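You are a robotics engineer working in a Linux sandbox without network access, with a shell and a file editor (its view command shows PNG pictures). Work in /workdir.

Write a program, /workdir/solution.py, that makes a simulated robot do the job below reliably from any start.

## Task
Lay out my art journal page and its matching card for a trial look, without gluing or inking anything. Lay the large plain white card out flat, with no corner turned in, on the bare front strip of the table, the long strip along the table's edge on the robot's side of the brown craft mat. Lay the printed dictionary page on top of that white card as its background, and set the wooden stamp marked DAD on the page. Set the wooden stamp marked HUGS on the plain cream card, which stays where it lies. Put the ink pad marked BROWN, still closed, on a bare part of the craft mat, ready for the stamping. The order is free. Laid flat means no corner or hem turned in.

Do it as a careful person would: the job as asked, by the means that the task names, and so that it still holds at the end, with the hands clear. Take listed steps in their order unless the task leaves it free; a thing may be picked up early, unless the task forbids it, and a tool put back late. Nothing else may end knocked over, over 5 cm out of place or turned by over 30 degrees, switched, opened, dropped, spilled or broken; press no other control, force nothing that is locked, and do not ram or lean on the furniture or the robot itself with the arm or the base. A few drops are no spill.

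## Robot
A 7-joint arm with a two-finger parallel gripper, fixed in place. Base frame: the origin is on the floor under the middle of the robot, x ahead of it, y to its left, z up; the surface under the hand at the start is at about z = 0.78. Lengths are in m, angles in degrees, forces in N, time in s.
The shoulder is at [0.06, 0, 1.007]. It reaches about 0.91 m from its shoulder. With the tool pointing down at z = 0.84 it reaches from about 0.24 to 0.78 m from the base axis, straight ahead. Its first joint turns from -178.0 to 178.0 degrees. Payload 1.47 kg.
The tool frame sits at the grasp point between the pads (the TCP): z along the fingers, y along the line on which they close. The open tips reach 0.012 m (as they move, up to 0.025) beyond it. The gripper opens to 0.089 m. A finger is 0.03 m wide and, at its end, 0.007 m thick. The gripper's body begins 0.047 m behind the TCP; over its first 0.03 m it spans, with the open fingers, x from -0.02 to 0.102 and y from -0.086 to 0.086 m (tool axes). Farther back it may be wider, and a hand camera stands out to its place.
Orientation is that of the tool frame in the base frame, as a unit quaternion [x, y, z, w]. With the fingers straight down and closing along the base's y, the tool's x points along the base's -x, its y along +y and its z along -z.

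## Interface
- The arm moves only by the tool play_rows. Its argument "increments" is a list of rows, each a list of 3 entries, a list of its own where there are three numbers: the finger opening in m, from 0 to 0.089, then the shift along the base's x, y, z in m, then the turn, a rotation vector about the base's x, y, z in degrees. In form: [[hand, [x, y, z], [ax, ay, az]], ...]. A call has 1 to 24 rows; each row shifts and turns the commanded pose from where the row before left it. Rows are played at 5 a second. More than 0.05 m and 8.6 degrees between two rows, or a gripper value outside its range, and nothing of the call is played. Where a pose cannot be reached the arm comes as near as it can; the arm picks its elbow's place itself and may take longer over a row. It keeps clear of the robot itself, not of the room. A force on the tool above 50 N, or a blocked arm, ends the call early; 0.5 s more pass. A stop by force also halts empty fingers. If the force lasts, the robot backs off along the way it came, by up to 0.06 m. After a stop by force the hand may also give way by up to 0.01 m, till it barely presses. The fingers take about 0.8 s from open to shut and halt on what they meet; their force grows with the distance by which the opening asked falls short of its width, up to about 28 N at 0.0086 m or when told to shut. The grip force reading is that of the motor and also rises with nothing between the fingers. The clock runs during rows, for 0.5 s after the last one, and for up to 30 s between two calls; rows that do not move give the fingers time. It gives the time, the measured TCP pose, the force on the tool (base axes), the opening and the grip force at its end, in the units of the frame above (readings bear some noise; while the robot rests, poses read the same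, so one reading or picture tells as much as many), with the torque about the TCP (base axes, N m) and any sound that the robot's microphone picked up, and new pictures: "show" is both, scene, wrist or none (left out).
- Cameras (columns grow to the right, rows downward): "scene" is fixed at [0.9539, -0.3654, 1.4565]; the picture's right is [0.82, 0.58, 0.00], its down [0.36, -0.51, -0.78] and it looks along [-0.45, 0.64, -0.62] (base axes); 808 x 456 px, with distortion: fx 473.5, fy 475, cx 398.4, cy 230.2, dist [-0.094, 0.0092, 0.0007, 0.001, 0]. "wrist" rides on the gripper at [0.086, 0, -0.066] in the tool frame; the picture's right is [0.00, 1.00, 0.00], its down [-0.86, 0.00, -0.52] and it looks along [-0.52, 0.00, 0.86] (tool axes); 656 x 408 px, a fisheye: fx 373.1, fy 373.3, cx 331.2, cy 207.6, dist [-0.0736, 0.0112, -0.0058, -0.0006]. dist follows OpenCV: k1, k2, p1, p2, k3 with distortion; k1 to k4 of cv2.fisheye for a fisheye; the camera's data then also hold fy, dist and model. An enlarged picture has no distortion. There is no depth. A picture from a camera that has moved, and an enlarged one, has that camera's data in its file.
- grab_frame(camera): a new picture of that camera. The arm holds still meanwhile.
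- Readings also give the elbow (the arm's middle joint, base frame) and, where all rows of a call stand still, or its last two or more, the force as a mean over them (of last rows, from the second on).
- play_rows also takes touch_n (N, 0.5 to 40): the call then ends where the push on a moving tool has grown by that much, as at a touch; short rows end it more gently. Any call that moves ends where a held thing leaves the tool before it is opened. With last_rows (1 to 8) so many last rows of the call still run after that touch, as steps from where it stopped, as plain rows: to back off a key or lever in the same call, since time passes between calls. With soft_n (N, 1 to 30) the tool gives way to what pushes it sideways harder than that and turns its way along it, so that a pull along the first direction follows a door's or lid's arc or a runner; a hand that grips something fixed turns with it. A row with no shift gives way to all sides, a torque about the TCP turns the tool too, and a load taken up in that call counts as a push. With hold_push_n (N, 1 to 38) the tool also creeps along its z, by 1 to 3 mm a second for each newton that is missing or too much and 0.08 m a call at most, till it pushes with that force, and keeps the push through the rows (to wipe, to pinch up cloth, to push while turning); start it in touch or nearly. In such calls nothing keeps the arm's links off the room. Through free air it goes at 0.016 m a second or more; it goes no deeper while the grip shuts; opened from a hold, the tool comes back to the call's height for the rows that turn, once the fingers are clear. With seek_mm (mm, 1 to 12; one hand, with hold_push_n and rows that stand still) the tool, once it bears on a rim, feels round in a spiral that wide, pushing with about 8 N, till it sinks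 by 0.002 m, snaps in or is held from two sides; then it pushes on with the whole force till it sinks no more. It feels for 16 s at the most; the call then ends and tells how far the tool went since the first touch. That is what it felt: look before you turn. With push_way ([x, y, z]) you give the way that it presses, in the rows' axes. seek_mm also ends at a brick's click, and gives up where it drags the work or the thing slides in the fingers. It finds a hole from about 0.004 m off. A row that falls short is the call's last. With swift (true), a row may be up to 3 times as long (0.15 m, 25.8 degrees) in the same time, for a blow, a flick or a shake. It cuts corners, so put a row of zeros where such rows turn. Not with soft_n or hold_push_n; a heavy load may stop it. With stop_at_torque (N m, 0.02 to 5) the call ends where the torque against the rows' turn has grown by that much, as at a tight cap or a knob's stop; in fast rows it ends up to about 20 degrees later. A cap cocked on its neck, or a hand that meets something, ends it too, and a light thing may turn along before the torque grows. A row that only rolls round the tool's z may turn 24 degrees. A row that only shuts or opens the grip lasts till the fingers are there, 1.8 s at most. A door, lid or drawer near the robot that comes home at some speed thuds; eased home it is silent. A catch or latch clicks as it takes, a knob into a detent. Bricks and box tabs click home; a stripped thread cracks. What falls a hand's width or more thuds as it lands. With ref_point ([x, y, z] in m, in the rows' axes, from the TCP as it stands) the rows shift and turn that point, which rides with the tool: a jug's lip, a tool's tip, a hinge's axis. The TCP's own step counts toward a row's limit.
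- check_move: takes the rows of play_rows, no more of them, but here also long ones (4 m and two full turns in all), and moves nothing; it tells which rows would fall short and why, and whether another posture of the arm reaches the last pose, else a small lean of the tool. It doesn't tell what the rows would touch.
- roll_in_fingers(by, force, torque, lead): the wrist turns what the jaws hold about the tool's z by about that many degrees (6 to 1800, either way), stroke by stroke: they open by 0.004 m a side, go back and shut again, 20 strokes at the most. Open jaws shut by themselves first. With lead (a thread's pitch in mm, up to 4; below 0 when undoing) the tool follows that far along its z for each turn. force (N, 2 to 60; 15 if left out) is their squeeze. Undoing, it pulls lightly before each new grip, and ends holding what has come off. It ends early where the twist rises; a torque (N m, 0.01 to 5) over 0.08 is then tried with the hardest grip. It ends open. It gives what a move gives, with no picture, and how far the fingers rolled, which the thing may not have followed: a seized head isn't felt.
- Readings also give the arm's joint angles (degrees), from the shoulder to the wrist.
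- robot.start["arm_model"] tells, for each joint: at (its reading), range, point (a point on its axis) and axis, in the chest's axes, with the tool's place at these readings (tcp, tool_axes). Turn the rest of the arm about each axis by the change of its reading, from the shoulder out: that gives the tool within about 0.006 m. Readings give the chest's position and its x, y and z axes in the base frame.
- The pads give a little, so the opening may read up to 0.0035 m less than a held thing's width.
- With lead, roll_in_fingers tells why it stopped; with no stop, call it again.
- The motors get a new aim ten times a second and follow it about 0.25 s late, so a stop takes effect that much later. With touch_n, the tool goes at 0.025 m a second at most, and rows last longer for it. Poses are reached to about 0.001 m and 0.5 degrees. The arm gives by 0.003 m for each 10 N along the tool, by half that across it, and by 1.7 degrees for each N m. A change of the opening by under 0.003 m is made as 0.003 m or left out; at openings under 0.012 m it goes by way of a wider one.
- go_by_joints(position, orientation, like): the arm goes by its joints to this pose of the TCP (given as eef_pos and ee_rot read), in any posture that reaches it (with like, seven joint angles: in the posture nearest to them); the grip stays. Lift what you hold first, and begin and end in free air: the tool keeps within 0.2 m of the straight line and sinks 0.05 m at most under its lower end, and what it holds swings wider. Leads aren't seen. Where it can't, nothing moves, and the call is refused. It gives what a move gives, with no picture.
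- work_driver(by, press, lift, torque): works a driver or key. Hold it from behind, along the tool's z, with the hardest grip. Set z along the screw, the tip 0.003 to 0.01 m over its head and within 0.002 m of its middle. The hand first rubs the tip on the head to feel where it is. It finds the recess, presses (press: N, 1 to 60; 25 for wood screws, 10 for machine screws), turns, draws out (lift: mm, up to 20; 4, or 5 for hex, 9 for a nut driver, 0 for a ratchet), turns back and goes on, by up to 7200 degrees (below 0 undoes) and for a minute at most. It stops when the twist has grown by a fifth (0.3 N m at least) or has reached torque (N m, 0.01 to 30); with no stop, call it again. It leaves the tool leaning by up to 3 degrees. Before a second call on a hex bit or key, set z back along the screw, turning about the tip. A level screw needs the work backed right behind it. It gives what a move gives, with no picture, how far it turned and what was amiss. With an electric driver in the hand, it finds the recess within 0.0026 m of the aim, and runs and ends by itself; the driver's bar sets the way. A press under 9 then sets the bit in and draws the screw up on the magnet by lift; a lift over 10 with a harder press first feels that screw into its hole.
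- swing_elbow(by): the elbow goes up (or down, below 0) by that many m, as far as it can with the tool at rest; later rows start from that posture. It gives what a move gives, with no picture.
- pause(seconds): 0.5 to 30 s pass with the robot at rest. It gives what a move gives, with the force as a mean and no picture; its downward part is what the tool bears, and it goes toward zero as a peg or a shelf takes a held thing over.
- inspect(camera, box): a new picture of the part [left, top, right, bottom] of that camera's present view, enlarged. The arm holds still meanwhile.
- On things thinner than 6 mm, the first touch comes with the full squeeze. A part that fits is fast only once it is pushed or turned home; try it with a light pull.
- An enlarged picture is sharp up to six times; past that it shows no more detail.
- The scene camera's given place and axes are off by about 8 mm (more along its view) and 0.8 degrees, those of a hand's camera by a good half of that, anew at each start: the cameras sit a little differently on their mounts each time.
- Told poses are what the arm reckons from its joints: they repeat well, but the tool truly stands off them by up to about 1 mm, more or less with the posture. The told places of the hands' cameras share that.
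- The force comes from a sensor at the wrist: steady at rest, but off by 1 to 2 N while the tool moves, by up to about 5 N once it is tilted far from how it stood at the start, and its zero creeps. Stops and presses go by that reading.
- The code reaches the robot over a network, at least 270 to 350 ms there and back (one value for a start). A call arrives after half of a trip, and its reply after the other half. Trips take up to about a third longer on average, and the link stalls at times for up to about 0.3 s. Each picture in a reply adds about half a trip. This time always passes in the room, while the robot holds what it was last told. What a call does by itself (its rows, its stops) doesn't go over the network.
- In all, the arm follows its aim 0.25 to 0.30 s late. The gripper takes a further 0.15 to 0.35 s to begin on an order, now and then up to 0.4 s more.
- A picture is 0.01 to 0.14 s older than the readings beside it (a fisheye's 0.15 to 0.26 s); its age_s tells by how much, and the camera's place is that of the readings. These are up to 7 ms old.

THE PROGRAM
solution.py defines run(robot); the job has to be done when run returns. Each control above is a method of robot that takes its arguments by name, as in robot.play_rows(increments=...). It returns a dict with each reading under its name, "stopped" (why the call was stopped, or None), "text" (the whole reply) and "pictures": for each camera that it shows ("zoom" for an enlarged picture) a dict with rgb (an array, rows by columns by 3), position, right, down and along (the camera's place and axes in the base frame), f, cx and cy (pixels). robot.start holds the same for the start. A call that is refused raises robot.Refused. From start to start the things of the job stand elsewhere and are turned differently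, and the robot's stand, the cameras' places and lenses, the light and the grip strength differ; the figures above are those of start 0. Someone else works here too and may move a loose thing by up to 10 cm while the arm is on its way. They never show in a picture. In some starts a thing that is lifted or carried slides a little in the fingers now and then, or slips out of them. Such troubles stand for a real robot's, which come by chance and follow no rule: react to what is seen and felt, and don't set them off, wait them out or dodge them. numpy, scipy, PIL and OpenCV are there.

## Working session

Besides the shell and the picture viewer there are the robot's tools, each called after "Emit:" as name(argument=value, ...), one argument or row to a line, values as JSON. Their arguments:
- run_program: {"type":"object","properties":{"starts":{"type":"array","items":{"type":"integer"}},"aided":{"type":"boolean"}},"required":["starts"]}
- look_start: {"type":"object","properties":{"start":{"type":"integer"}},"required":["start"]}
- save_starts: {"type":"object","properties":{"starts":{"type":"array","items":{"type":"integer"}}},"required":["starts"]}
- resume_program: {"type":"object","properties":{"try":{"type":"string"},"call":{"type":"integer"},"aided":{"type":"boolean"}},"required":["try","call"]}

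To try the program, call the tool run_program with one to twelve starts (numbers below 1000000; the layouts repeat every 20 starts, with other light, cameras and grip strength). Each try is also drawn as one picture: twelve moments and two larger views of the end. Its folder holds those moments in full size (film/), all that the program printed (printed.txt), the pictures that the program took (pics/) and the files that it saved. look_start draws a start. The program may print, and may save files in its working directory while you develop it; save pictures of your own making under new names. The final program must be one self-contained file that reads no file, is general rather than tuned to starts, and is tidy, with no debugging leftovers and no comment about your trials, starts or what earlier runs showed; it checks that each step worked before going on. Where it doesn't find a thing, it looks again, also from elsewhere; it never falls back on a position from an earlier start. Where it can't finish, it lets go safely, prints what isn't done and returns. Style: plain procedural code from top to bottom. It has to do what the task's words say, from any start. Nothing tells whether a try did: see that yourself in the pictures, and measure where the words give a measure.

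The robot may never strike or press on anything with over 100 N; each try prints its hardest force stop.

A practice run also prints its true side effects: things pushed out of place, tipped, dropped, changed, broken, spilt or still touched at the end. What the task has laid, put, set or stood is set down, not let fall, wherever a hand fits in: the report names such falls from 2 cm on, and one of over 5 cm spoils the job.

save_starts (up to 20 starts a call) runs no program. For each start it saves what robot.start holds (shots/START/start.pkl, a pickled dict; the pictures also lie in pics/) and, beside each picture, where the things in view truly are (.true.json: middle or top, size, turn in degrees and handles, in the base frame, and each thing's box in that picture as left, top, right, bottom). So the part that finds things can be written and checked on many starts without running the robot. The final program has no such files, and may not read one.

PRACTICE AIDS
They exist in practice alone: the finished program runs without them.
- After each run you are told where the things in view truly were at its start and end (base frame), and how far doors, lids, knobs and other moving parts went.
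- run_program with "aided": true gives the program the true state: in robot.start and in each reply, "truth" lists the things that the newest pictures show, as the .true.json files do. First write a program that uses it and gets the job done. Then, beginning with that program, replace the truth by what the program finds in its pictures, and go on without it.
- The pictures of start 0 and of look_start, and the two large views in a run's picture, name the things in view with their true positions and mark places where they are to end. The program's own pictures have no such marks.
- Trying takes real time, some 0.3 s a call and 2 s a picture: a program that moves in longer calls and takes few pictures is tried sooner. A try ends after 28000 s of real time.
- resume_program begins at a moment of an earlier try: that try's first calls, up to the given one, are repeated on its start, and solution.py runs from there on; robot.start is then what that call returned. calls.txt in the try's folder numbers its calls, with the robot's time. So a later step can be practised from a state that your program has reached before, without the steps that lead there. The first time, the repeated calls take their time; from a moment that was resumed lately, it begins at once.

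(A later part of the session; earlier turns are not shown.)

```bash
cd /workdir; cat build.sh; cat dev/trace.py; wc -l src/*
```

```text
#!/bin/bash
cd /workdir
if [ "$1" = final ]; then cat src/[a-z]_*.py > solution.py; else cat src/[a-z]_*.py dev/trace.py > solution.py; fi
python3 -c "import ast;ast.parse(open('solution.py').read())" && wc -l solution.py


# ======== development trace (not part of the final program)
import pickle as _pk, time as _tm, traceback as _tb
_LOG = open('trace.txt', 'w'); _J = []; _VIEWS = []
def _f(x):
    j = _J[0] if _J else None
    if isinstance(x, SimpleNamespace) or callable(x): return ''
    if isinstance(x, dict): return 'view'
    if isinstance(x, tuple) and len(x) == 3 and isinstance(x[0], np.ndarray) and j is not None and j.mat is not None:
        uv = into_box(j.mat, x[0][:2])
        if len(x[0]) == 2: return 'B(%.4f %.4f a%.1f)' % (*uv, wrap(x[1]-j.mat[1]))
        return 'P(%.4f %.4f h%.4f y%.0f t%.0f)' % (*uv, x[0][2]-TABLE_Z, wrap(x[1]-j.mat[1]-90), x[2])
    if isinstance(x, np.ndarray) and x.shape == (2,) and j is not None and j.mat is not None: return '(%.4f %.4f)' % tuple(into_box(j.mat, x))
    if isinstance(x, np.ndarray): return str(np.round(x, 4).tolist()) if x.size < 10 else 'arr'
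    if isinstance(x, (list, tuple)): return '[' + ' '.join(_f(k) for k in x) + ']' if len(x) < 7 else 'list%d' % len(x)
    if isinstance(x, float): return '%.4g' % x
    return str(x)[:110]
def _log(*a):
    print('%6.1f' % (_J[0].reading['time'] if _J else 0), *a, file=_LOG, flush=True)
def _wrap(name):
    fn = globals()[name]
    def w(*a, **k):
        if a and isinstance(a[0], SimpleNamespace) and not _J: _J.append(a[0])
        r = fn(*a, **k)
        if name == 'play':
            d = a[0].reading
            if r or k: _log('    play', len(a[1]), {x: y for x, y in k.items() if x != 'push_way'}, _f(pose_now(a[0])), 'F', d['ft_force'], 'T', d['torque'], 'o', d['opening'], (r or '')[:100])
        elif name in ('snapshot', 'close_up'):
            _VIEWS.append(dict(pic=r['picture'], tool=(r['tool'][0], r['tool'][1].as_quat(), r['tool'][2]), mount=a[0].mount, time=a[0].reading['time'], kind=name))
            _log('   ', name, len(_VIEWS)-1, _f(pose_now(a[0])), 'q', a[0].reading['joint angles'])
        elif name == 'look_at_sheets':
            _log(name, 'page', _f(a[0].page), 'card', _f(a[0].card), 'cream', _f(a[0].cream), 'unc %.4f' % uncovered(a[0].card, a[0].page))
        else: _log(name, *[_f(x) for x in a], '->', _f(r), ('o %.4f' % a[0].reading['opening']) if name == 'take_hold' else '')
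        return r
    globals()[name] = w
for _n in 'find_workplace play snapshot close_up calibrate find_table_edge read_label locate plan_grip plan_way take_hold set_down carry slide look_at_sheets find_page find_card lane_for_sheets'.split(): _wrap(_n)
_run = run
def run(robot):
    try: _run(robot)
    finally:
        j = _J[0]
        _pk.dump(dict(views=_VIEWS, mat=j.mat, mount=j.mount, things=j.things, page=j.page, card=j.card, cream=j.cream), open('views.pkl', 'wb'))
  113 src/a_head.py
  202 src/b_pict.py
  178 src/c_find.py
  221 src/d_move.py
  183 src/e_carry.py
  275 src/f_sheets.py
 1172 total
```

```bash
cd /workdir; cat src/a_head.py src/b_pict.py
```

```text
"""Lay out an art journal page and its matching card for a trial look.

The white card and the dictionary page that overlaps it are slid together under
the fingertips to the table's front strip, where the page is slid over the card.
The ink pad and the two stamps are then lifted to their places. Everything is
found with the hand camera, and each step is checked in a new picture.

A box is a rectangle on the table: (middle xy, turn in degrees, (length, width)).
"""
from types import SimpleNamespace

import cv2
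import numpy as np
from scipy.optimize import least_squares
from scipy.spatial.transform import Rotation

TABLE_Z = 0.78
MAT_SIZE = (0.457, 0.381)
CARD_SIZE = (0.203, 0.140)
PAGE_SIZE = (0.201, 0.155)
CREAM_SIZE = (0.162, 0.111)
PRINT_SIZE = (0.160, 0.138)

# What is lifted: its size, its height, and its lettering as (text, width, height, place, stroke).
THINGS = {
    "BROWN": ((0.095, 0.068), 0.020, [("BROWN", 0.077, 0.0135, 0.0115, 18),
                                      ("DYE INK PAD", 0.073, 0.0085, -0.0175, 12)]),
    "HUGS": ((0.060, 0.035), 0.0255, [("HUGS", 0.0365, 0.017, 0.0, 30)]),
    "DAD": ((0.060, 0.035), 0.0255, [("DAD", 0.028, 0.017, 0.0, 30)]),
}
STAMP_FRAME = (0.0535, 0.029)

SHOULDER = np.array([0.06, 0.0, 1.007])
CAMERA_ON_TOOL = np.array([0.086, 0.0, -0.066])
OPEN = 0.089
MAP_STEP = 0.004
HOVER = 0.065
SAFE_HEIGHT = 0.2
SURVEY_HEIGHT = 0.45
# Looks over the table: the place (along and across the mat), the camera's height, and its turn.
SURVEY = [((0.40, -0.08), 0.45, -15), ((0.36, -0.29), 0.45, -10), ((0.10, -0.14), 0.36, -80),
          ((0.0, -0.27), 0.42, 0), ((-0.10, -0.14), 0.36, 80), ((-0.30, -0.27), 0.45, 15)]
UP = np.array([0.0, 0.0, 1.0])


class Failed(Exception):
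    """A step could not be done."""


# ---------------------------------------------------------------- geometry

def wrap(angle, period=360.0):
    return (angle + period / 2) % period - period / 2


def heading(angle):
    return np.array([np.cos(np.radians(angle)), np.sin(np.radians(angle))])


def bearing(vector):
    return float(np.degrees(np.arctan2(vector[1], vector[0])))


def at_height(xy, height):
    xy = np.asarray(xy, float)
    return np.concatenate([xy, np.full(xy.shape[:-1] + (1,), TABLE_Z + height)], axis=-1)


def box_axes(box):
    return np.array([heading(box[1]), heading(box[1] + 90)])


def from_box(box, local):
    return box[0] + np.asarray(local, float) @ box_axes(box)


def into_box(box, xy):
    return (np.asarray(xy, float) - box[0]) @ box_axes(box).T


def corners(box):
    return from_box(box, np.array([[-1, -1], [1, -1], [1, 1], [-1, 1]]) * box[2] / 2)


def gap(box, xy):
    """Distance of points from a box's outline, below zero inside it."""
    over = np.abs(into_box(box, xy)) - np.array(box[2]) / 2
    return np.linalg.norm(np.maximum(over, 0), axis=-1) + np.minimum(over.max(axis=-1), 0)


def outline(box, spacing):
    """Points along a box's sides, short of the corners, and their outward normals."""
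    points, normals = [], []
    ends = corners(box)
    for side in range(4):
        a, b = ends[side], ends[(side + 1) % 4]
        share = np.linspace(0.05, 0.95, max(3, int(np.linalg.norm(b - a) / spacing)))
        points.append(a + share[:, None] * (b - a))
        normals.append(np.tile(heading(box[1] + 90 * (side - 1)), (len(share), 1)))
    return np.vstack(points), np.vstack(normals)


def grid(box, step):
    """Points that fill a box, as rows (along its width) by columns (along its length)."""
    along, across = [(np.arange(n) - (n - 1) / 2) * step
                     for n in np.round(np.array(box[2]) / step).astype(int)]
    return from_box(box, np.stack(np.meshgrid(along, across), axis=-1))


def shifted(box, change):
    return box[0] + change[:2], box[1] + change[2], box[2]


# ---------------------------------------------------------------- pictures

def project(view, points):
    """Pixels of base-frame points, and whether they lie in front of the lens."""
    ray = (points - view["position"]) @ view["axes"].T
    depth = np.maximum(ray[..., 2], 1e-3)
    x, y = ray[..., 0] / depth, ray[..., 1] / depth
    r2 = x * x + y * y + 1e-12
    ahead = ray[..., 2] > 0.01
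    k = view.get("dist")
    if view.get("model") == "fisheye":
        t = np.arctan(np.sqrt(r2))
        scale = t * (1 + k[0] * t**2 + k[1] * t**4 + k[2] * t**6 + k[3] * t**8) / np.sqrt(r2)
        x, y = x * scale, y * scale
        ahead &= t < 1.15
    elif k is not None:
        scale = 1 + k[0] * r2 + k[1] * r2**2 + k[4] * r2**3
        x, y = (x * scale + 2 * k[2] * x * y + k[3] * (r2 + 2 * x * x),
                y * scale + 2 * k[3] * x * y + k[2] * (r2 + 2 * y * y))
        ahead &= r2 < 2.0
    pixels = np.stack([view["cx"] + view["f"] * x, view["cy"] + view.get("fy", view["f"]) * y], axis=-1)
    return pixels, ahead


def make_view(picture, tool=None, mount=np.zeros(6)):
    """A picture with its camera; a hand camera's is corrected by the mount's error."""
    view = dict(picture, tool=tool, picture=picture)
    view["position"] = np.array(picture["position"], float)
    view["axes"] = np.array([picture["right"], picture["down"], picture["along"]], float)
    view["clear"] = np.ones(picture["rgb"].shape[:2], np.uint8)
    if tool is not None:
        view["position"], view["axes"] = remounted(view, mount)
        hide_fingers(view)
    return view


def remounted(view, mount):
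    turn, picture = view["tool"][1], view["picture"]
    told = np.array([picture["right"], picture["down"], picture["along"]], float)
    return (np.array(picture["position"]) + turn.apply(mount[:3]),
            Rotation.from_rotvec(turn.apply(mount[3:])).apply(told))


def hide_fingers(view):
    position, turn, opening = view["tool"]
    inner, end = opening / 2, tip_length(opening)
    parts = [((-0.022, 0.021), (inner - 0.006, inner + 0.018), (-0.04, end + 0.004)),
             ((-0.020, 0.020), (inner - 0.006, inner + 0.040), (-0.06, end - 0.036))]
    for side in (-1, 1):
        for spans in parts:
            block = np.stack(np.meshgrid(*[np.linspace(*s, 4) for s in spans]), axis=-1).reshape(-1, 3)
            pixels, ahead = project(view, position + turn.apply(block * [1, side, 1]))
            if ahead.sum() > 2:
                hull = cv2.convexHull(np.clip(pixels[ahead], -20000, 20000).astype(np.int32))
                cv2.fillConvexPoly(view["clear"], hull, 0)


def tip_length(opening):
    """How far the fingertips reach beyond the TCP."""
    return float(np.interp(opening, [0.0, 0.03, 0.06, 0.08, OPEN], [0.0245, 0.0248, 0.0208, 0.0155, 0.012]))


def sample(view, xy, height=0.0, blur=0.0):
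    """Colours at a 2-D array of places on a level plane, and which of them are in sight."""
    points = at_height(xy, height)
    pixels, ahead = project(view, points)
    pixels = np.clip(pixels, -100, 10000).astype(np.float32)
    rgb = view["rgb"].astype(np.float32)
    sigma = blur * view["f"] / np.linalg.norm(points.mean(axis=(0, 1)) - view["position"])
    if sigma > 0.4:
        rgb = cv2.GaussianBlur(rgb, (0, 0), sigma)
    colours = cv2.remap(rgb, pixels, None, cv2.INTER_LINEAR, borderMode=cv2.BORDER_REPLICATE)
    seen = cv2.remap(view["clear"], pixels, None, cv2.INTER_NEAREST, borderValue=0)
    return colours, ahead & (seen > 0)


def brownness(rgb):
    return (rgb[..., 0] - rgb[..., 2]) / (rgb.sum(axis=-1) + 30)


def whiteness(rgb):
    return np.log(rgb[..., 2] + rgb[..., 1] + 20)


def box_stencil(size, angle, step, margin):
    """Distances from the outline of a turned box, on a square of pixels around its middle."""
    side = (2 * int((np.hypot(*size) / 2 + margin) / step) + 1) * step
    return gap((np.zeros(2), angle, size), grid((np.zeros(2), 0.0, (side, side)), step))


def best_box(field, area, step, size, angles, kernel):
    """The box at which kernel(angle) fits a field of values on grid(area, step) best."""
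    best = (-np.inf, None)
    places = grid(area, step)
    for angle in angles:
        score = cv2.filter2D(field.astype(np.float32), -1, kernel(angle).astype(np.float32),
                             borderType=cv2.BORDER_CONSTANT)
        row, column = np.unravel_index(np.argmax(score), score.shape)
        if score[row, column] > best[0]:
            best = (float(score[row, column]), (places[row, column], area[1] + angle, size))
    return best


def edge_points(view, box, feature, reach, least, height=0.0):
    """Places near a box's outline where a feature drops outward by at least so much."""
    points, normals = outline(box, 0.005)
    offsets = np.arange(-reach - 0.003, reach + 0.0031, 0.0005)
    line = points[:, None] + offsets[None, :, None] * normals[:, None]
    tangent = normals[:, None, ::-1] * [-1, 1]
    shots = [sample(view, line + aside * tangent, height, 0.0005) for aside in (-0.0015, 0.0, 0.0015)]
    profile = cv2.GaussianBlur(feature(np.mean([s[0] for s in shots], axis=0)), (7, 1), 1.2)
    drop = profile[:, :-6] - profile[:, 6:]
    rows = np.arange(len(points))
    peak = drop[:, 1:-1].argmax(axis=1) + 1
    before, top, after = (drop[rows, peak + k] for k in (-1, 0, 1))
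    between = np.clip(0.5 * (after - before) / np.maximum(2 * top - before - after, 1e-9), -1, 1)
    found = offsets[peak + 3] + 0.0005 * between
    good = shots[1][1].all(axis=1) & (top > least)
    return (points + found[:, None] * normals)[good]


def fit_box(box, points):
    """The box moved onto points of its outline."""
    def misfit(change):
        return np.concatenate([gap(shifted(box, change), points), change * [0.02, 0.02, 0.00005]])
    change = np.zeros(3)
    for scale in (0.003, 0.0008):
        change = least_squares(misfit, change, loss="cauchy", f_scale=scale, x_scale=[1, 1, 500]).x
    return shifted(box, change)


# ---------------------------------------------------------------- the mat and the table

def find_mat(views, area, step):
    """The brown rectangle on the grey table, its width pointing away from the robot."""
    places = grid(area, step)
    total, count = np.zeros(places.shape[:2]), np.zeros(places.shape[:2])
    for view in views:
        rgb, seen = sample(view, places, blur=step / 3)
        if seen.any():
            brown = brownness(rgb)
            total += seen * np.clip((brown - np.percentile(brown[seen], 25) - 0.07) / 0.05, -1, 1)
            count += seen

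    def kernel(angle):
        away = box_stencil(MAT_SIZE, angle, step, 0.04)
        inner, outer = (away < 0) & (away > -0.045), (away > 0) & (away < 0.035)
        return 0.5 * inner / inner.sum() - 0.5 * outer / outer.sum()

    score, mat = best_box(total / np.maximum(count, 1), area, step, MAT_SIZE, np.arange(0, 180, 3.0), kernel)
    if into_box(mat, SHOULDER[:2])[1] > 0:
        mat = (mat[0], mat[1] - 180, MAT_SIZE)
    return score, mat


def calibrate(views, mat):
    """The hand camera's mounting error and the mat, from the mat's edges in several views."""
    mount = np.zeros(6)
    for reach in (0.016, 0.005):
        rays = []
        for view in views:
            view = make_view(view["picture"], view["tool"], mount)
            points = at_height(edge_points(view, mat, brownness, reach, 0.025), 0.0)
            rays.append((points - view["position"]) @ view["axes"].T)

        def misfit(x):
            parts = [x[3:6] * 0.1, x[6:] * 0.05]
            for view, ray in zip(views, rays):
                position, axes = remounted(view, x[3:])
                way = ray @ axes
                hits = position + way * ((TABLE_Z - position[2]) / way[:, 2:])
                parts.append(gap(shifted(mat, x[:3]), hits[:, :2]))
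            return np.concatenate(parts)

        x = np.concatenate([np.zeros(3), mount])
        for scale in (0.004, 0.001):
            x = least_squares(misfit, x, loss="cauchy", f_scale=scale, x_scale=[1, 1, 300, 1, 1, 1, 3, 3, 3]).x
        fitting = int(np.sum(np.abs(misfit(x)) < 0.0015))
        mat, mount = shifted(mat, x[:3]), x[3:]
    return mount, mat, fitting


def find_table_edge(views, mat):
    """How far the table's front edge lies in front of the mat's middle, or None."""
    step = 0.002
    band = (from_box(mat, [0.0, -0.5]), mat[1], (0.7, 0.5))
    places = grid(band, step)
    jumps = []
    for view in views:
        rgb, seen = sample(view, places, blur=step)
        jump = np.abs(np.log(rgb[4:] + 20) - np.log(rgb[:-4] + 20)).max(axis=-1)
        jumps.append(np.where(seen[4:] & seen[:-4], np.minimum(jump, 0.25), np.nan))
    jumps = np.hstack(jumps)
    known = np.isfinite(jumps).sum(axis=1)
    strength = np.nansum(jumps, axis=1) / np.maximum(known, 100)
    if strength.max() < 0.12:
        return None
    rows = np.flatnonzero(strength > 0.8 * strength.max())
    rows = rows[rows > rows.max() - 6]
    return float(-into_box(mat, places[rows + 2, 0])[:, 1].mean())
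```

```bash
cd /workdir; cat src/c_find.py src/d_move.py
```

```text
# ---------------------------------------------------------------- the sheets

def find_page(view, area):
    """The dictionary page, by its block of print; None if it isn't in sight."""
    step = 0.002
    rgb, seen = sample(view, grid(area, step), 0.001, step / 2)
    white = whiteness(rgb)
    ink = np.clip((cv2.dilate(white, np.ones((11, 11), np.uint8)) - white - 0.07) / 0.06, 0, 1)
    brown = np.clip((brownness(rgb) - 0.12) / 0.04, 0, 1)

    def kernel(angle):
        away = box_stencil(PRINT_SIZE, angle, step, 0.01)
        block, rim, margin = away < 0, (away < 0) & (away > -0.007), (away > 0.001) & (away < 0.006)
        return 0.4 * block / block.sum() + 0.6 * rim / rim.sum() - 0.7 * margin / margin.sum()

    score, page = best_box(ink * seen * (1 - brown), area, step, PAGE_SIZE, np.arange(0, 180, 2.0), kernel)
    if score < 0.35:
        return None
    for reach in (0.005, 0.003):
        page = fit_box(page, edge_points(view, page, whiteness, reach, 0.05, 0.001))
    return page


def paper_level(view, page):
    """The whiteness of the page's unprinted margins."""
    margin = outline((page[0], page[1], np.array(PAGE_SIZE) - 0.011), 0.004)[0]
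    rgb, seen = sample(view, margin[None], 0.001)
    return float(np.median(whiteness(rgb)[seen])) if seen.any() else float(whiteness(rgb).max())


def find_card(view, area, size, covers, level):
    """A plain card that may lie partly under the covers; None if too little of it shows."""
    step = 0.002
    places = grid(area, step)
    rgb, seen = sample(view, places, 0.001, step / 2)
    for cover in covers:
        seen &= gap(cover, places) > 0.004
    white = whiteness(rgb)
    slope = np.array(np.gradient(white))
    steep = np.hypot(*slope) + 1e-6
    slope *= seen * (white > level - 0.35) * np.clip((steep - 0.012) / 0.025, 0, 1) / steep
    outward = -np.gradient(slope[0], axis=0) - np.gradient(slope[1], axis=1)
    dark = seen * np.clip((level - 0.18 - white) / 0.1, 0, 1)

    def kernel(angle):
        return np.clip(0.5 - box_stencil(size, angle, step, 0.004) / step, 0, 1)

    field = step * (outward - 0.06 * dark)
    score, card = best_box(field, area, step, size, np.arange(0, 180, 2.0), kernel)
    if score < 0.6 * size[0]:
        return None
    for reach in (0.006, 0.003):
        points = edge_points(view, card, whiteness, reach, 0.05, 0.0005)
        for cover in covers:
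            points = points[gap(cover, points) > 0.003]
        card = fit_box(card, points)
    return card if len(points) * 0.005 > 0.5 * size[0] else None


# ---------------------------------------------------------------- the stamps and the ink pad

def label_picture(name, step):
    """The top of a thing as it should look: light wood with dark print, or the reverse for the pad."""
    size, _, lines = THINGS[name]
    fine = 0.00025
    face = (np.zeros(2), 0.0, np.array(size) - 0.003)
    places = grid(face, fine)
    ink = np.zeros(places.shape[:2], np.float32)
    for text, width, height, place, stroke in lines:
        word = np.zeros((200, 1400), np.uint8)
        cv2.putText(word, text, (30, 160), cv2.FONT_HERSHEY_SIMPLEX, 5, 255, stroke)
        left, top, wide, high = cv2.boundingRect(word)
        columns, rows = round(width / fine), round(height / fine)
        word = cv2.resize(word[top:top + high, left:left + wide], (columns, rows), interpolation=cv2.INTER_AREA)
        top, left = (len(ink) - rows) // 2 + round(place / fine), (ink.shape[1] - columns) // 2
        ink[top:top + rows, left:left + columns] = word[::-1] / 255
    if name != "BROWN":
        ink = -ink - (np.abs(gap((np.zeros(2), 0.0, STAMP_FRAME), places)) < 0.0004)
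    ink = cv2.GaussianBlur(ink.astype(np.float32), (0, 0), 0.6 * max(step, 0.001) / fine)
    return cv2.resize(ink, grid(face, step).shape[1::-1], interpolation=cv2.INTER_AREA)


def right_colour(view, name, box):
    rgb = sample(view, grid((box[0], box[1], np.array(box[2]) - 0.006), 0.002), THINGS[name][1])[0]
    return brownness(np.median(rgb, axis=(0, 1))) > 0.04


def match_label(view, name, middle, reach, step, angles, count=1):
    """The best few (score, box) for a thing's top within reach of a place."""
    size, height, _ = THINGS[name]
    label = label_picture(name, step)
    side = 2 * reach + np.hypot(*size)
    rgb, seen = sample(view, grid((middle, 0.0, (side, side)), step), height, 0.5 * max(step, 0.001))
    grey = rgb.mean(axis=-1)
    grey[~seen] = np.median(grey)
    grey += 1.5 * (np.indices(grey.shape).sum(axis=0) % 2)
    centre = (len(grey) - 1) / 2
    found = []
    for angle in angles:
        turned = cv2.warpAffine(grey, cv2.getRotationMatrix2D((centre, centre), float(angle), 1.0),
                                grey.shape, borderMode=cv2.BORDER_REPLICATE)
        scores = cv2.matchTemplate(turned, label, cv2.TM_CCOEFF_NORMED)
        for _ in range(count):
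            _, score, _, spot = cv2.minMaxLoc(scores)
            local = (np.array(spot) + (np.array(label.shape[::-1]) - 1) / 2 - centre) * step
            found.append((score, (from_box((middle, angle), local), float(angle), size)))
            cv2.circle(scores, spot, int(0.03 / step), -1.0, -1)
    best = []
    for score, box in sorted(found, key=lambda item: -item[0]):
        if len(best) < count and all(np.linalg.norm(box[0] - other[0]) > 0.03 for _, other in best):
            best.append((score, box))
    return best


def read_label(view, name, middle, reach):
    """The thing's box if its lettering is read near that place, else None."""
    def closest(word):
        _, box = match_label(view, word, middle, reach, 0.0015, np.arange(0, 360, 6))[0]
        return match_label(view, word, box[0], 0.006, 0.0005, box[1] + np.arange(-6, 6.1, 1))[0]

    score, box = closest(name)
    if score < (0.6 if name == "BROWN" else 0.72) or not right_colour(view, name, box):
        return None
    for other in THINGS:
        if other != name and THINGS[other][0] == box[2]:
            turns = [box[1], box[1] + 180]
            if match_label(view, other, box[0], 0.006, 0.0005, turns)[0][0] > score:
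                return None
    return box


# ---------------------------------------------------------------- everything else on the table

def clutter_picture(view, mat, edge, known):
    """On a grid over the table: 1 where a view shows something else than table, 0 where not, -1 unseen."""
    places = grid(map_area(mat), MAP_STEP)
    rgb, seen = sample(view, places, blur=MAP_STEP / 2)
    depth = into_box(mat, places)[..., 1]
    table = (depth > 0.012 - edge) & (gap(mat, places) > 0.01)
    logs = np.log(rgb + 20)
    tint = logs - logs.mean(axis=-1, keepdims=True)
    strip = seen & table & (depth < -MAT_SIZE[1] / 2)
    plain = np.median(tint[strip if strip.sum() > 200 else seen], axis=0)
    sharp = cv2.morphologyEx(logs.mean(axis=-1), cv2.MORPH_GRADIENT, np.ones((3, 3), np.uint8))
    busy = seen & table & ((np.abs(tint - plain).max(axis=-1) > 0.09) | (sharp > 0.16))
    for name, box in known.items():
        for height in (0.0, THINGS[name][1]):
            busy &= gap(box, through(view, at_height(places, 0.0), height)) > 0.02
    busy = cv2.morphologyEx(busy.astype(np.uint8), cv2.MORPH_CLOSE, np.ones((7, 7), np.uint8))
    _, blobs, stats, _ = cv2.connectedComponentsWithStats(busy)
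    busy[stats[blobs, cv2.CC_STAT_AREA] * MAP_STEP**2 < 0.0006] = 0
    return np.where(seen, busy.astype(np.int8), np.int8(-1))


def map_area(mat):
    return from_box(mat, [0.0, -0.1]), mat[1], (2.0, 1.0)


def through(view, points, height):
    """Where the camera's rays through points cross the level plane at a height."""
    way = points - view["position"]
    share = (TABLE_Z + height - view["position"][2]) / np.minimum(way[..., 2:], -1e-3)
    return view["position"][:2] + way[..., :2] * share


def cluttered(job, points):
    """Which points may lie within something: those that every view that sees them shows as busy."""
    area = map_area(job.mat)
    busy, free = np.zeros(points.shape[:-1], bool), np.zeros(points.shape[:-1], bool)
    for view, picture in job.clutter:
        cell = (into_box(area, through(view, points, 0.0)) + np.array(area[2]) / 2) / MAP_STEP
        cell = np.clip(cell.astype(int), 0, np.array(picture.shape[::-1]) - 1)
        value = picture[cell[..., 1], cell[..., 0]]
        busy |= value == 1
        free |= value == 0
    return busy & ~free


# ---------------------------------------------------------------- moving the arm
# A pose is (TCP position, yaw, tilt): the camera's side of the hand faces the yaw,
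# and the fingers lean toward that side by the tilt.

def tool_turn(yaw, tilt):
    ahead = np.append(heading(yaw), 0.0)
    cos, sin = heading(tilt)
    x, z = ahead * cos + UP * sin, ahead * sin - UP * cos
    return Rotation.from_matrix(np.column_stack([x, np.cross(z, x), z]))


def azimuth(position):
    return bearing(position[:2] - SHOULDER[:2])


def raised(pose, by):
    return pose[0] + by * UP, pose[1], pose[2]


def reachable(pose):
    """Whether the wrist is neither too far from the shoulder, nor too near, nor wound up."""
    z = tool_turn(*pose[1:]).apply(UP)
    arm = pose[0] - 0.247 * z - SHOULDER
    along = arm @ z
    span = np.hypot(along, np.linalg.norm(arm - along * z) - 0.076)
    wound = abs(wrap(pose[1] - azimuth(pose[0])))
    return 0.19 < span < 0.63 and np.linalg.norm(arm[:2]) > 0.22 and wound < 125


def tool_now(job):
    return np.array(job.reading["eef_pos"]), Rotation.from_quat(job.reading["ee_rot"]), job.reading["opening"]


def pose_now(job):
    position, turn, _ = tool_now(job)
    x = turn.apply([1.0, 0.0, 0.0])
    return position, bearing(x), float(np.degrees(np.arcsin(x[2])))


def play(job, rows, **options):
    """Plays rows; gives the reason if they were cut short."""
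    for first in range(0, len(rows), 24):
        job.reading = job.robot.play_rows(increments=rows[first:first + 24], **options)
        if job.reading["stopped"]:
            return job.reading["stopped"]
    return None


def rows_through(job, poses):
    rows = []
    position, turn, _ = tool_now(job)
    for pose in poses:
        after = tool_turn(*pose[1:])
        rows.append([job.hand, (pose[0] - position).tolist(),
                     (after * turn.inv()).as_rotvec(degrees=True).tolist()])
        position, turn = pose[0], after
    return rows


def between(start, end, step, arc=False):
    """Evenly spaced poses after start up to end, on a line or on an arc around the shoulder."""
    turns = [wrap(pose[1] - azimuth(pose[0])) for pose in (start, end)]
    radii = [np.linalg.norm(pose[0][:2] - SHOULDER[:2]) for pose in (start, end)]
    swing = wrap(azimuth(end[0]) - azimuth(start[0]))
    spin = swing + turns[1] - turns[0]
    length = np.linalg.norm(end[0] - start[0])
    if arc:
        length = np.linalg.norm([np.radians(swing) * max(radii), radii[1] - radii[0], end[0][2] - start[0][2]])
    count = int(max(1, np.ceil(length / step), np.ceil(np.hypot(spin, end[2] - start[2]) / min(7.0, 250 * step))))
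    poses = []
    for share in np.arange(1, count + 1) / count:
        position = start[0] + share * (end[0] - start[0])
        if arc:
            position[:2] = SHOULDER[:2] + np.interp(share, [0, 1], radii) * heading(azimuth(start[0]) + share * swing)
        poses.append((position, start[1] + share * spin, start[2] + share * (end[2] - start[2])))
    return poses


def move(job, pose, step=0.045, **options):
    return play(job, rows_through(job, between(pose_now(job), pose, step)), **options)


def hold_still(job, rows, hand=None, **options):
    job.hand = job.hand if hand is None else float(hand)
    return play(job, [[job.hand, [0.0, 0.0, 0.0], [0.0, 0.0, 0.0]]] * rows, **options)


def travel(job, pose, hand=OPEN):
    """Takes the empty hand to a pose: up to a safe height, across, and straight down."""
    job.hand = hand
    way = [pose_now(job)]
    if np.linalg.norm(way[0][0][:2] - pose[0][:2]) > 0.04 or abs(wrap(way[0][1] - pose[1])) > 15:
        up, over = (raised(end, max(0.0, TABLE_Z + SAFE_HEIGHT - end[0][2])) for end in (way[0], pose))
        if up[0][2] > way[0][0][2]:
            way += between(way[0], up, 0.04)
        way += between(up, over, 0.045, arc=True)
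    way += between(way[-1], pose, 0.035)
    stop = play(job, rows_through(job, way[1:]))
    if stop or np.linalg.norm(pose_now(job)[0] - pose[0]) > 0.02:
        raise Failed(f"the hand did not get to its place ({stop})")


def rise(job, by):
    move(job, raised(pose_now(job), by), step=0.02)


def feel_down(job, lowest, force):
    """Lowers the hand slowly until it touches; False if it gets to the lowest height first."""
    for _ in range(3):
        position = pose_now(job)[0]
        count = int(np.ceil((position[2] - lowest) / 0.0012))
        if count < 1:
            break
        if play(job, [[job.hand, [0.0, 0.0, -0.0012], [0.0, 0.0, 0.0]]] * count, touch_n=force):
            return True
    return False


# ---------------------------------------------------------------- looking

def snapshot(job):
    return make_view(job.robot.grab_frame(camera="wrist")["pictures"]["wrist"], tool_now(job), job.mount)


def close_up(job, view, xy, radius):
    """An enlarged picture of a place in the hand camera's present view."""
    point = at_height(xy, 0.02)
    half = radius * view["f"] / np.linalg.norm(point - view["position"])
    limit = np.array(view["rgb"].shape[1::-1])
    middle = np.clip(project(view, point)[0], 10, limit - 10)
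    box = np.concatenate([np.maximum(middle - half, 0), np.minimum(middle + half, limit)])
    picture = job.robot.inspect(camera="wrist", box=box.astype(int).tolist())["pictures"]["zoom"]
    return make_view(picture, tool_now(job), job.mount)


def viewing_pose(xy, height, yaw=None):
    """A pose that has the camera about over a place, and that place clear of the fingers."""
    outward = azimuth(xy)
    options = []
    for facing in ([outward] if yaw is None else [yaw, yaw + wrap(outward - yaw) / 2, outward]):
        options += [(facing, tilt) for tilt in (22, 28, 15, 35, 8, 42, 0, -10)]
    for facing, tilt in options:
        camera = at_height(xy + height * np.tan(np.radians(22 - tilt)) * heading(facing), height)
        pose = (camera - tool_turn(facing, tilt).apply(CAMERA_ON_TOOL), facing, tilt)
        if reachable(pose):
            return pose
    raise Failed("a place is out of the camera's reach")


def look_at(job, xy, height, yaw=None):
    travel(job, viewing_pose(xy, height, yaw))
    return snapshot(job)


def find_workplace(job):
    """Brings the hand over the craft mat, with the camera's side away from the robot."""
    start = job.robot.start["pictures"]
    views = [make_view(start["scene"]), make_view(start["wrist"], tool_now(job))]
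    room = (np.array([0.4, 0.0]), 0.0, (1.4, 2.2))
    for spare in (0.0, 45.0, -45.0, 90.0, -90.0):
        score, mat = find_mat(views, room, 0.01)
        aim, yaw = from_box(mat, [0.0, -0.04]), mat[1] + 90
        if score < 0.3 or np.linalg.norm(aim - SHOULDER[:2]) > 0.9:
            aim, yaw = SHOULDER[:2] + 0.55 * heading(spare), spare
        position, yaw, tilt = viewing_pose(aim, SURVEY_HEIGHT, yaw)
        posture = [azimuth(position), 0.0, 0.0, 100.0, 0.0, 60.0, -wrap(yaw - azimuth(position))]
        job.reading = job.robot.go_by_joints(position=position.tolist(), like=posture,
                                             orientation=tool_turn(yaw, tilt).as_quat().tolist())
        view = snapshot(job)
        score, job.mat = find_mat([view], (aim, yaw, (0.9, 0.9)), 0.005)
        if score > 0.4:
            return view
        views = [make_view(job.robot.grab_frame(camera="scene")["pictures"]["scene"]), view]
    raise Failed("the craft mat was not found")


def spot_things(job, view, names, middle, reach):
    """Notes where the named things are, if they show in this view; gives those that do."""
    spotted = []
    for name in names:
        for score, box in match_label(view, name, middle, reach, 0.002, np.arange(0, 360, 8), 3):
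            if score > 0.66 and right_colour(view, name, box):
                box = read_label(close_up(job, view, box[0], 0.075), name, box[0], 0.012)
                if box is not None:
                    job.things[name] = box
                    spotted.append(name)
                    break
    return spotted


def survey(job):
    """Looks over the table: calibrates the camera, finds the edge and the things, maps the rest."""
    views = [find_workplace(job)]
    for place, height, turn in SURVEY:
        aim = from_box(job.mat, place)
        views.append(look_at(job, aim, height, job.mat[1] + 90 + turn))
        spot_things(job, views[-1], [name for name in THINGS if name not in job.things], aim, 0.3)
    job.mount, job.mat, fitting = calibrate(views, job.mat)
    if fitting < 200:
        raise Failed("the mat's edges do not fit the pictures")
    views = [make_view(view["picture"], view["tool"], job.mount) for view in views]
    job.edge = find_table_edge(views, job.mat)
    if job.edge is None:
        raise Failed("the table's front edge was not found")
    job.clutter = [(view, clutter_picture(view, job.mat, job.edge, job.things)) for view in views]


def locate(job, name):
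    """Finds a thing anew: where it was last, from several sides, then all over the table."""
    last = job.things.pop(name, None)
    looks = []
    if last is not None:
        looks = [(last[0], height, azimuth(last[0]) + turn) for height, turn in ((0.34, 0), (0.4, 60), (0.4, -60))]
    for across in (-0.3, -0.05):
        looks += [(from_box(job.mat, [along, across]), 0.4, None) for along in (-0.4, -0.13, 0.13, 0.4)]
    for aim, height, yaw in looks:
        if spot_things(job, look_at(job, aim, height, yaw), [name], aim, 0.2):
            return job.things[name]
    raise Failed(f"{name} was not found")
```

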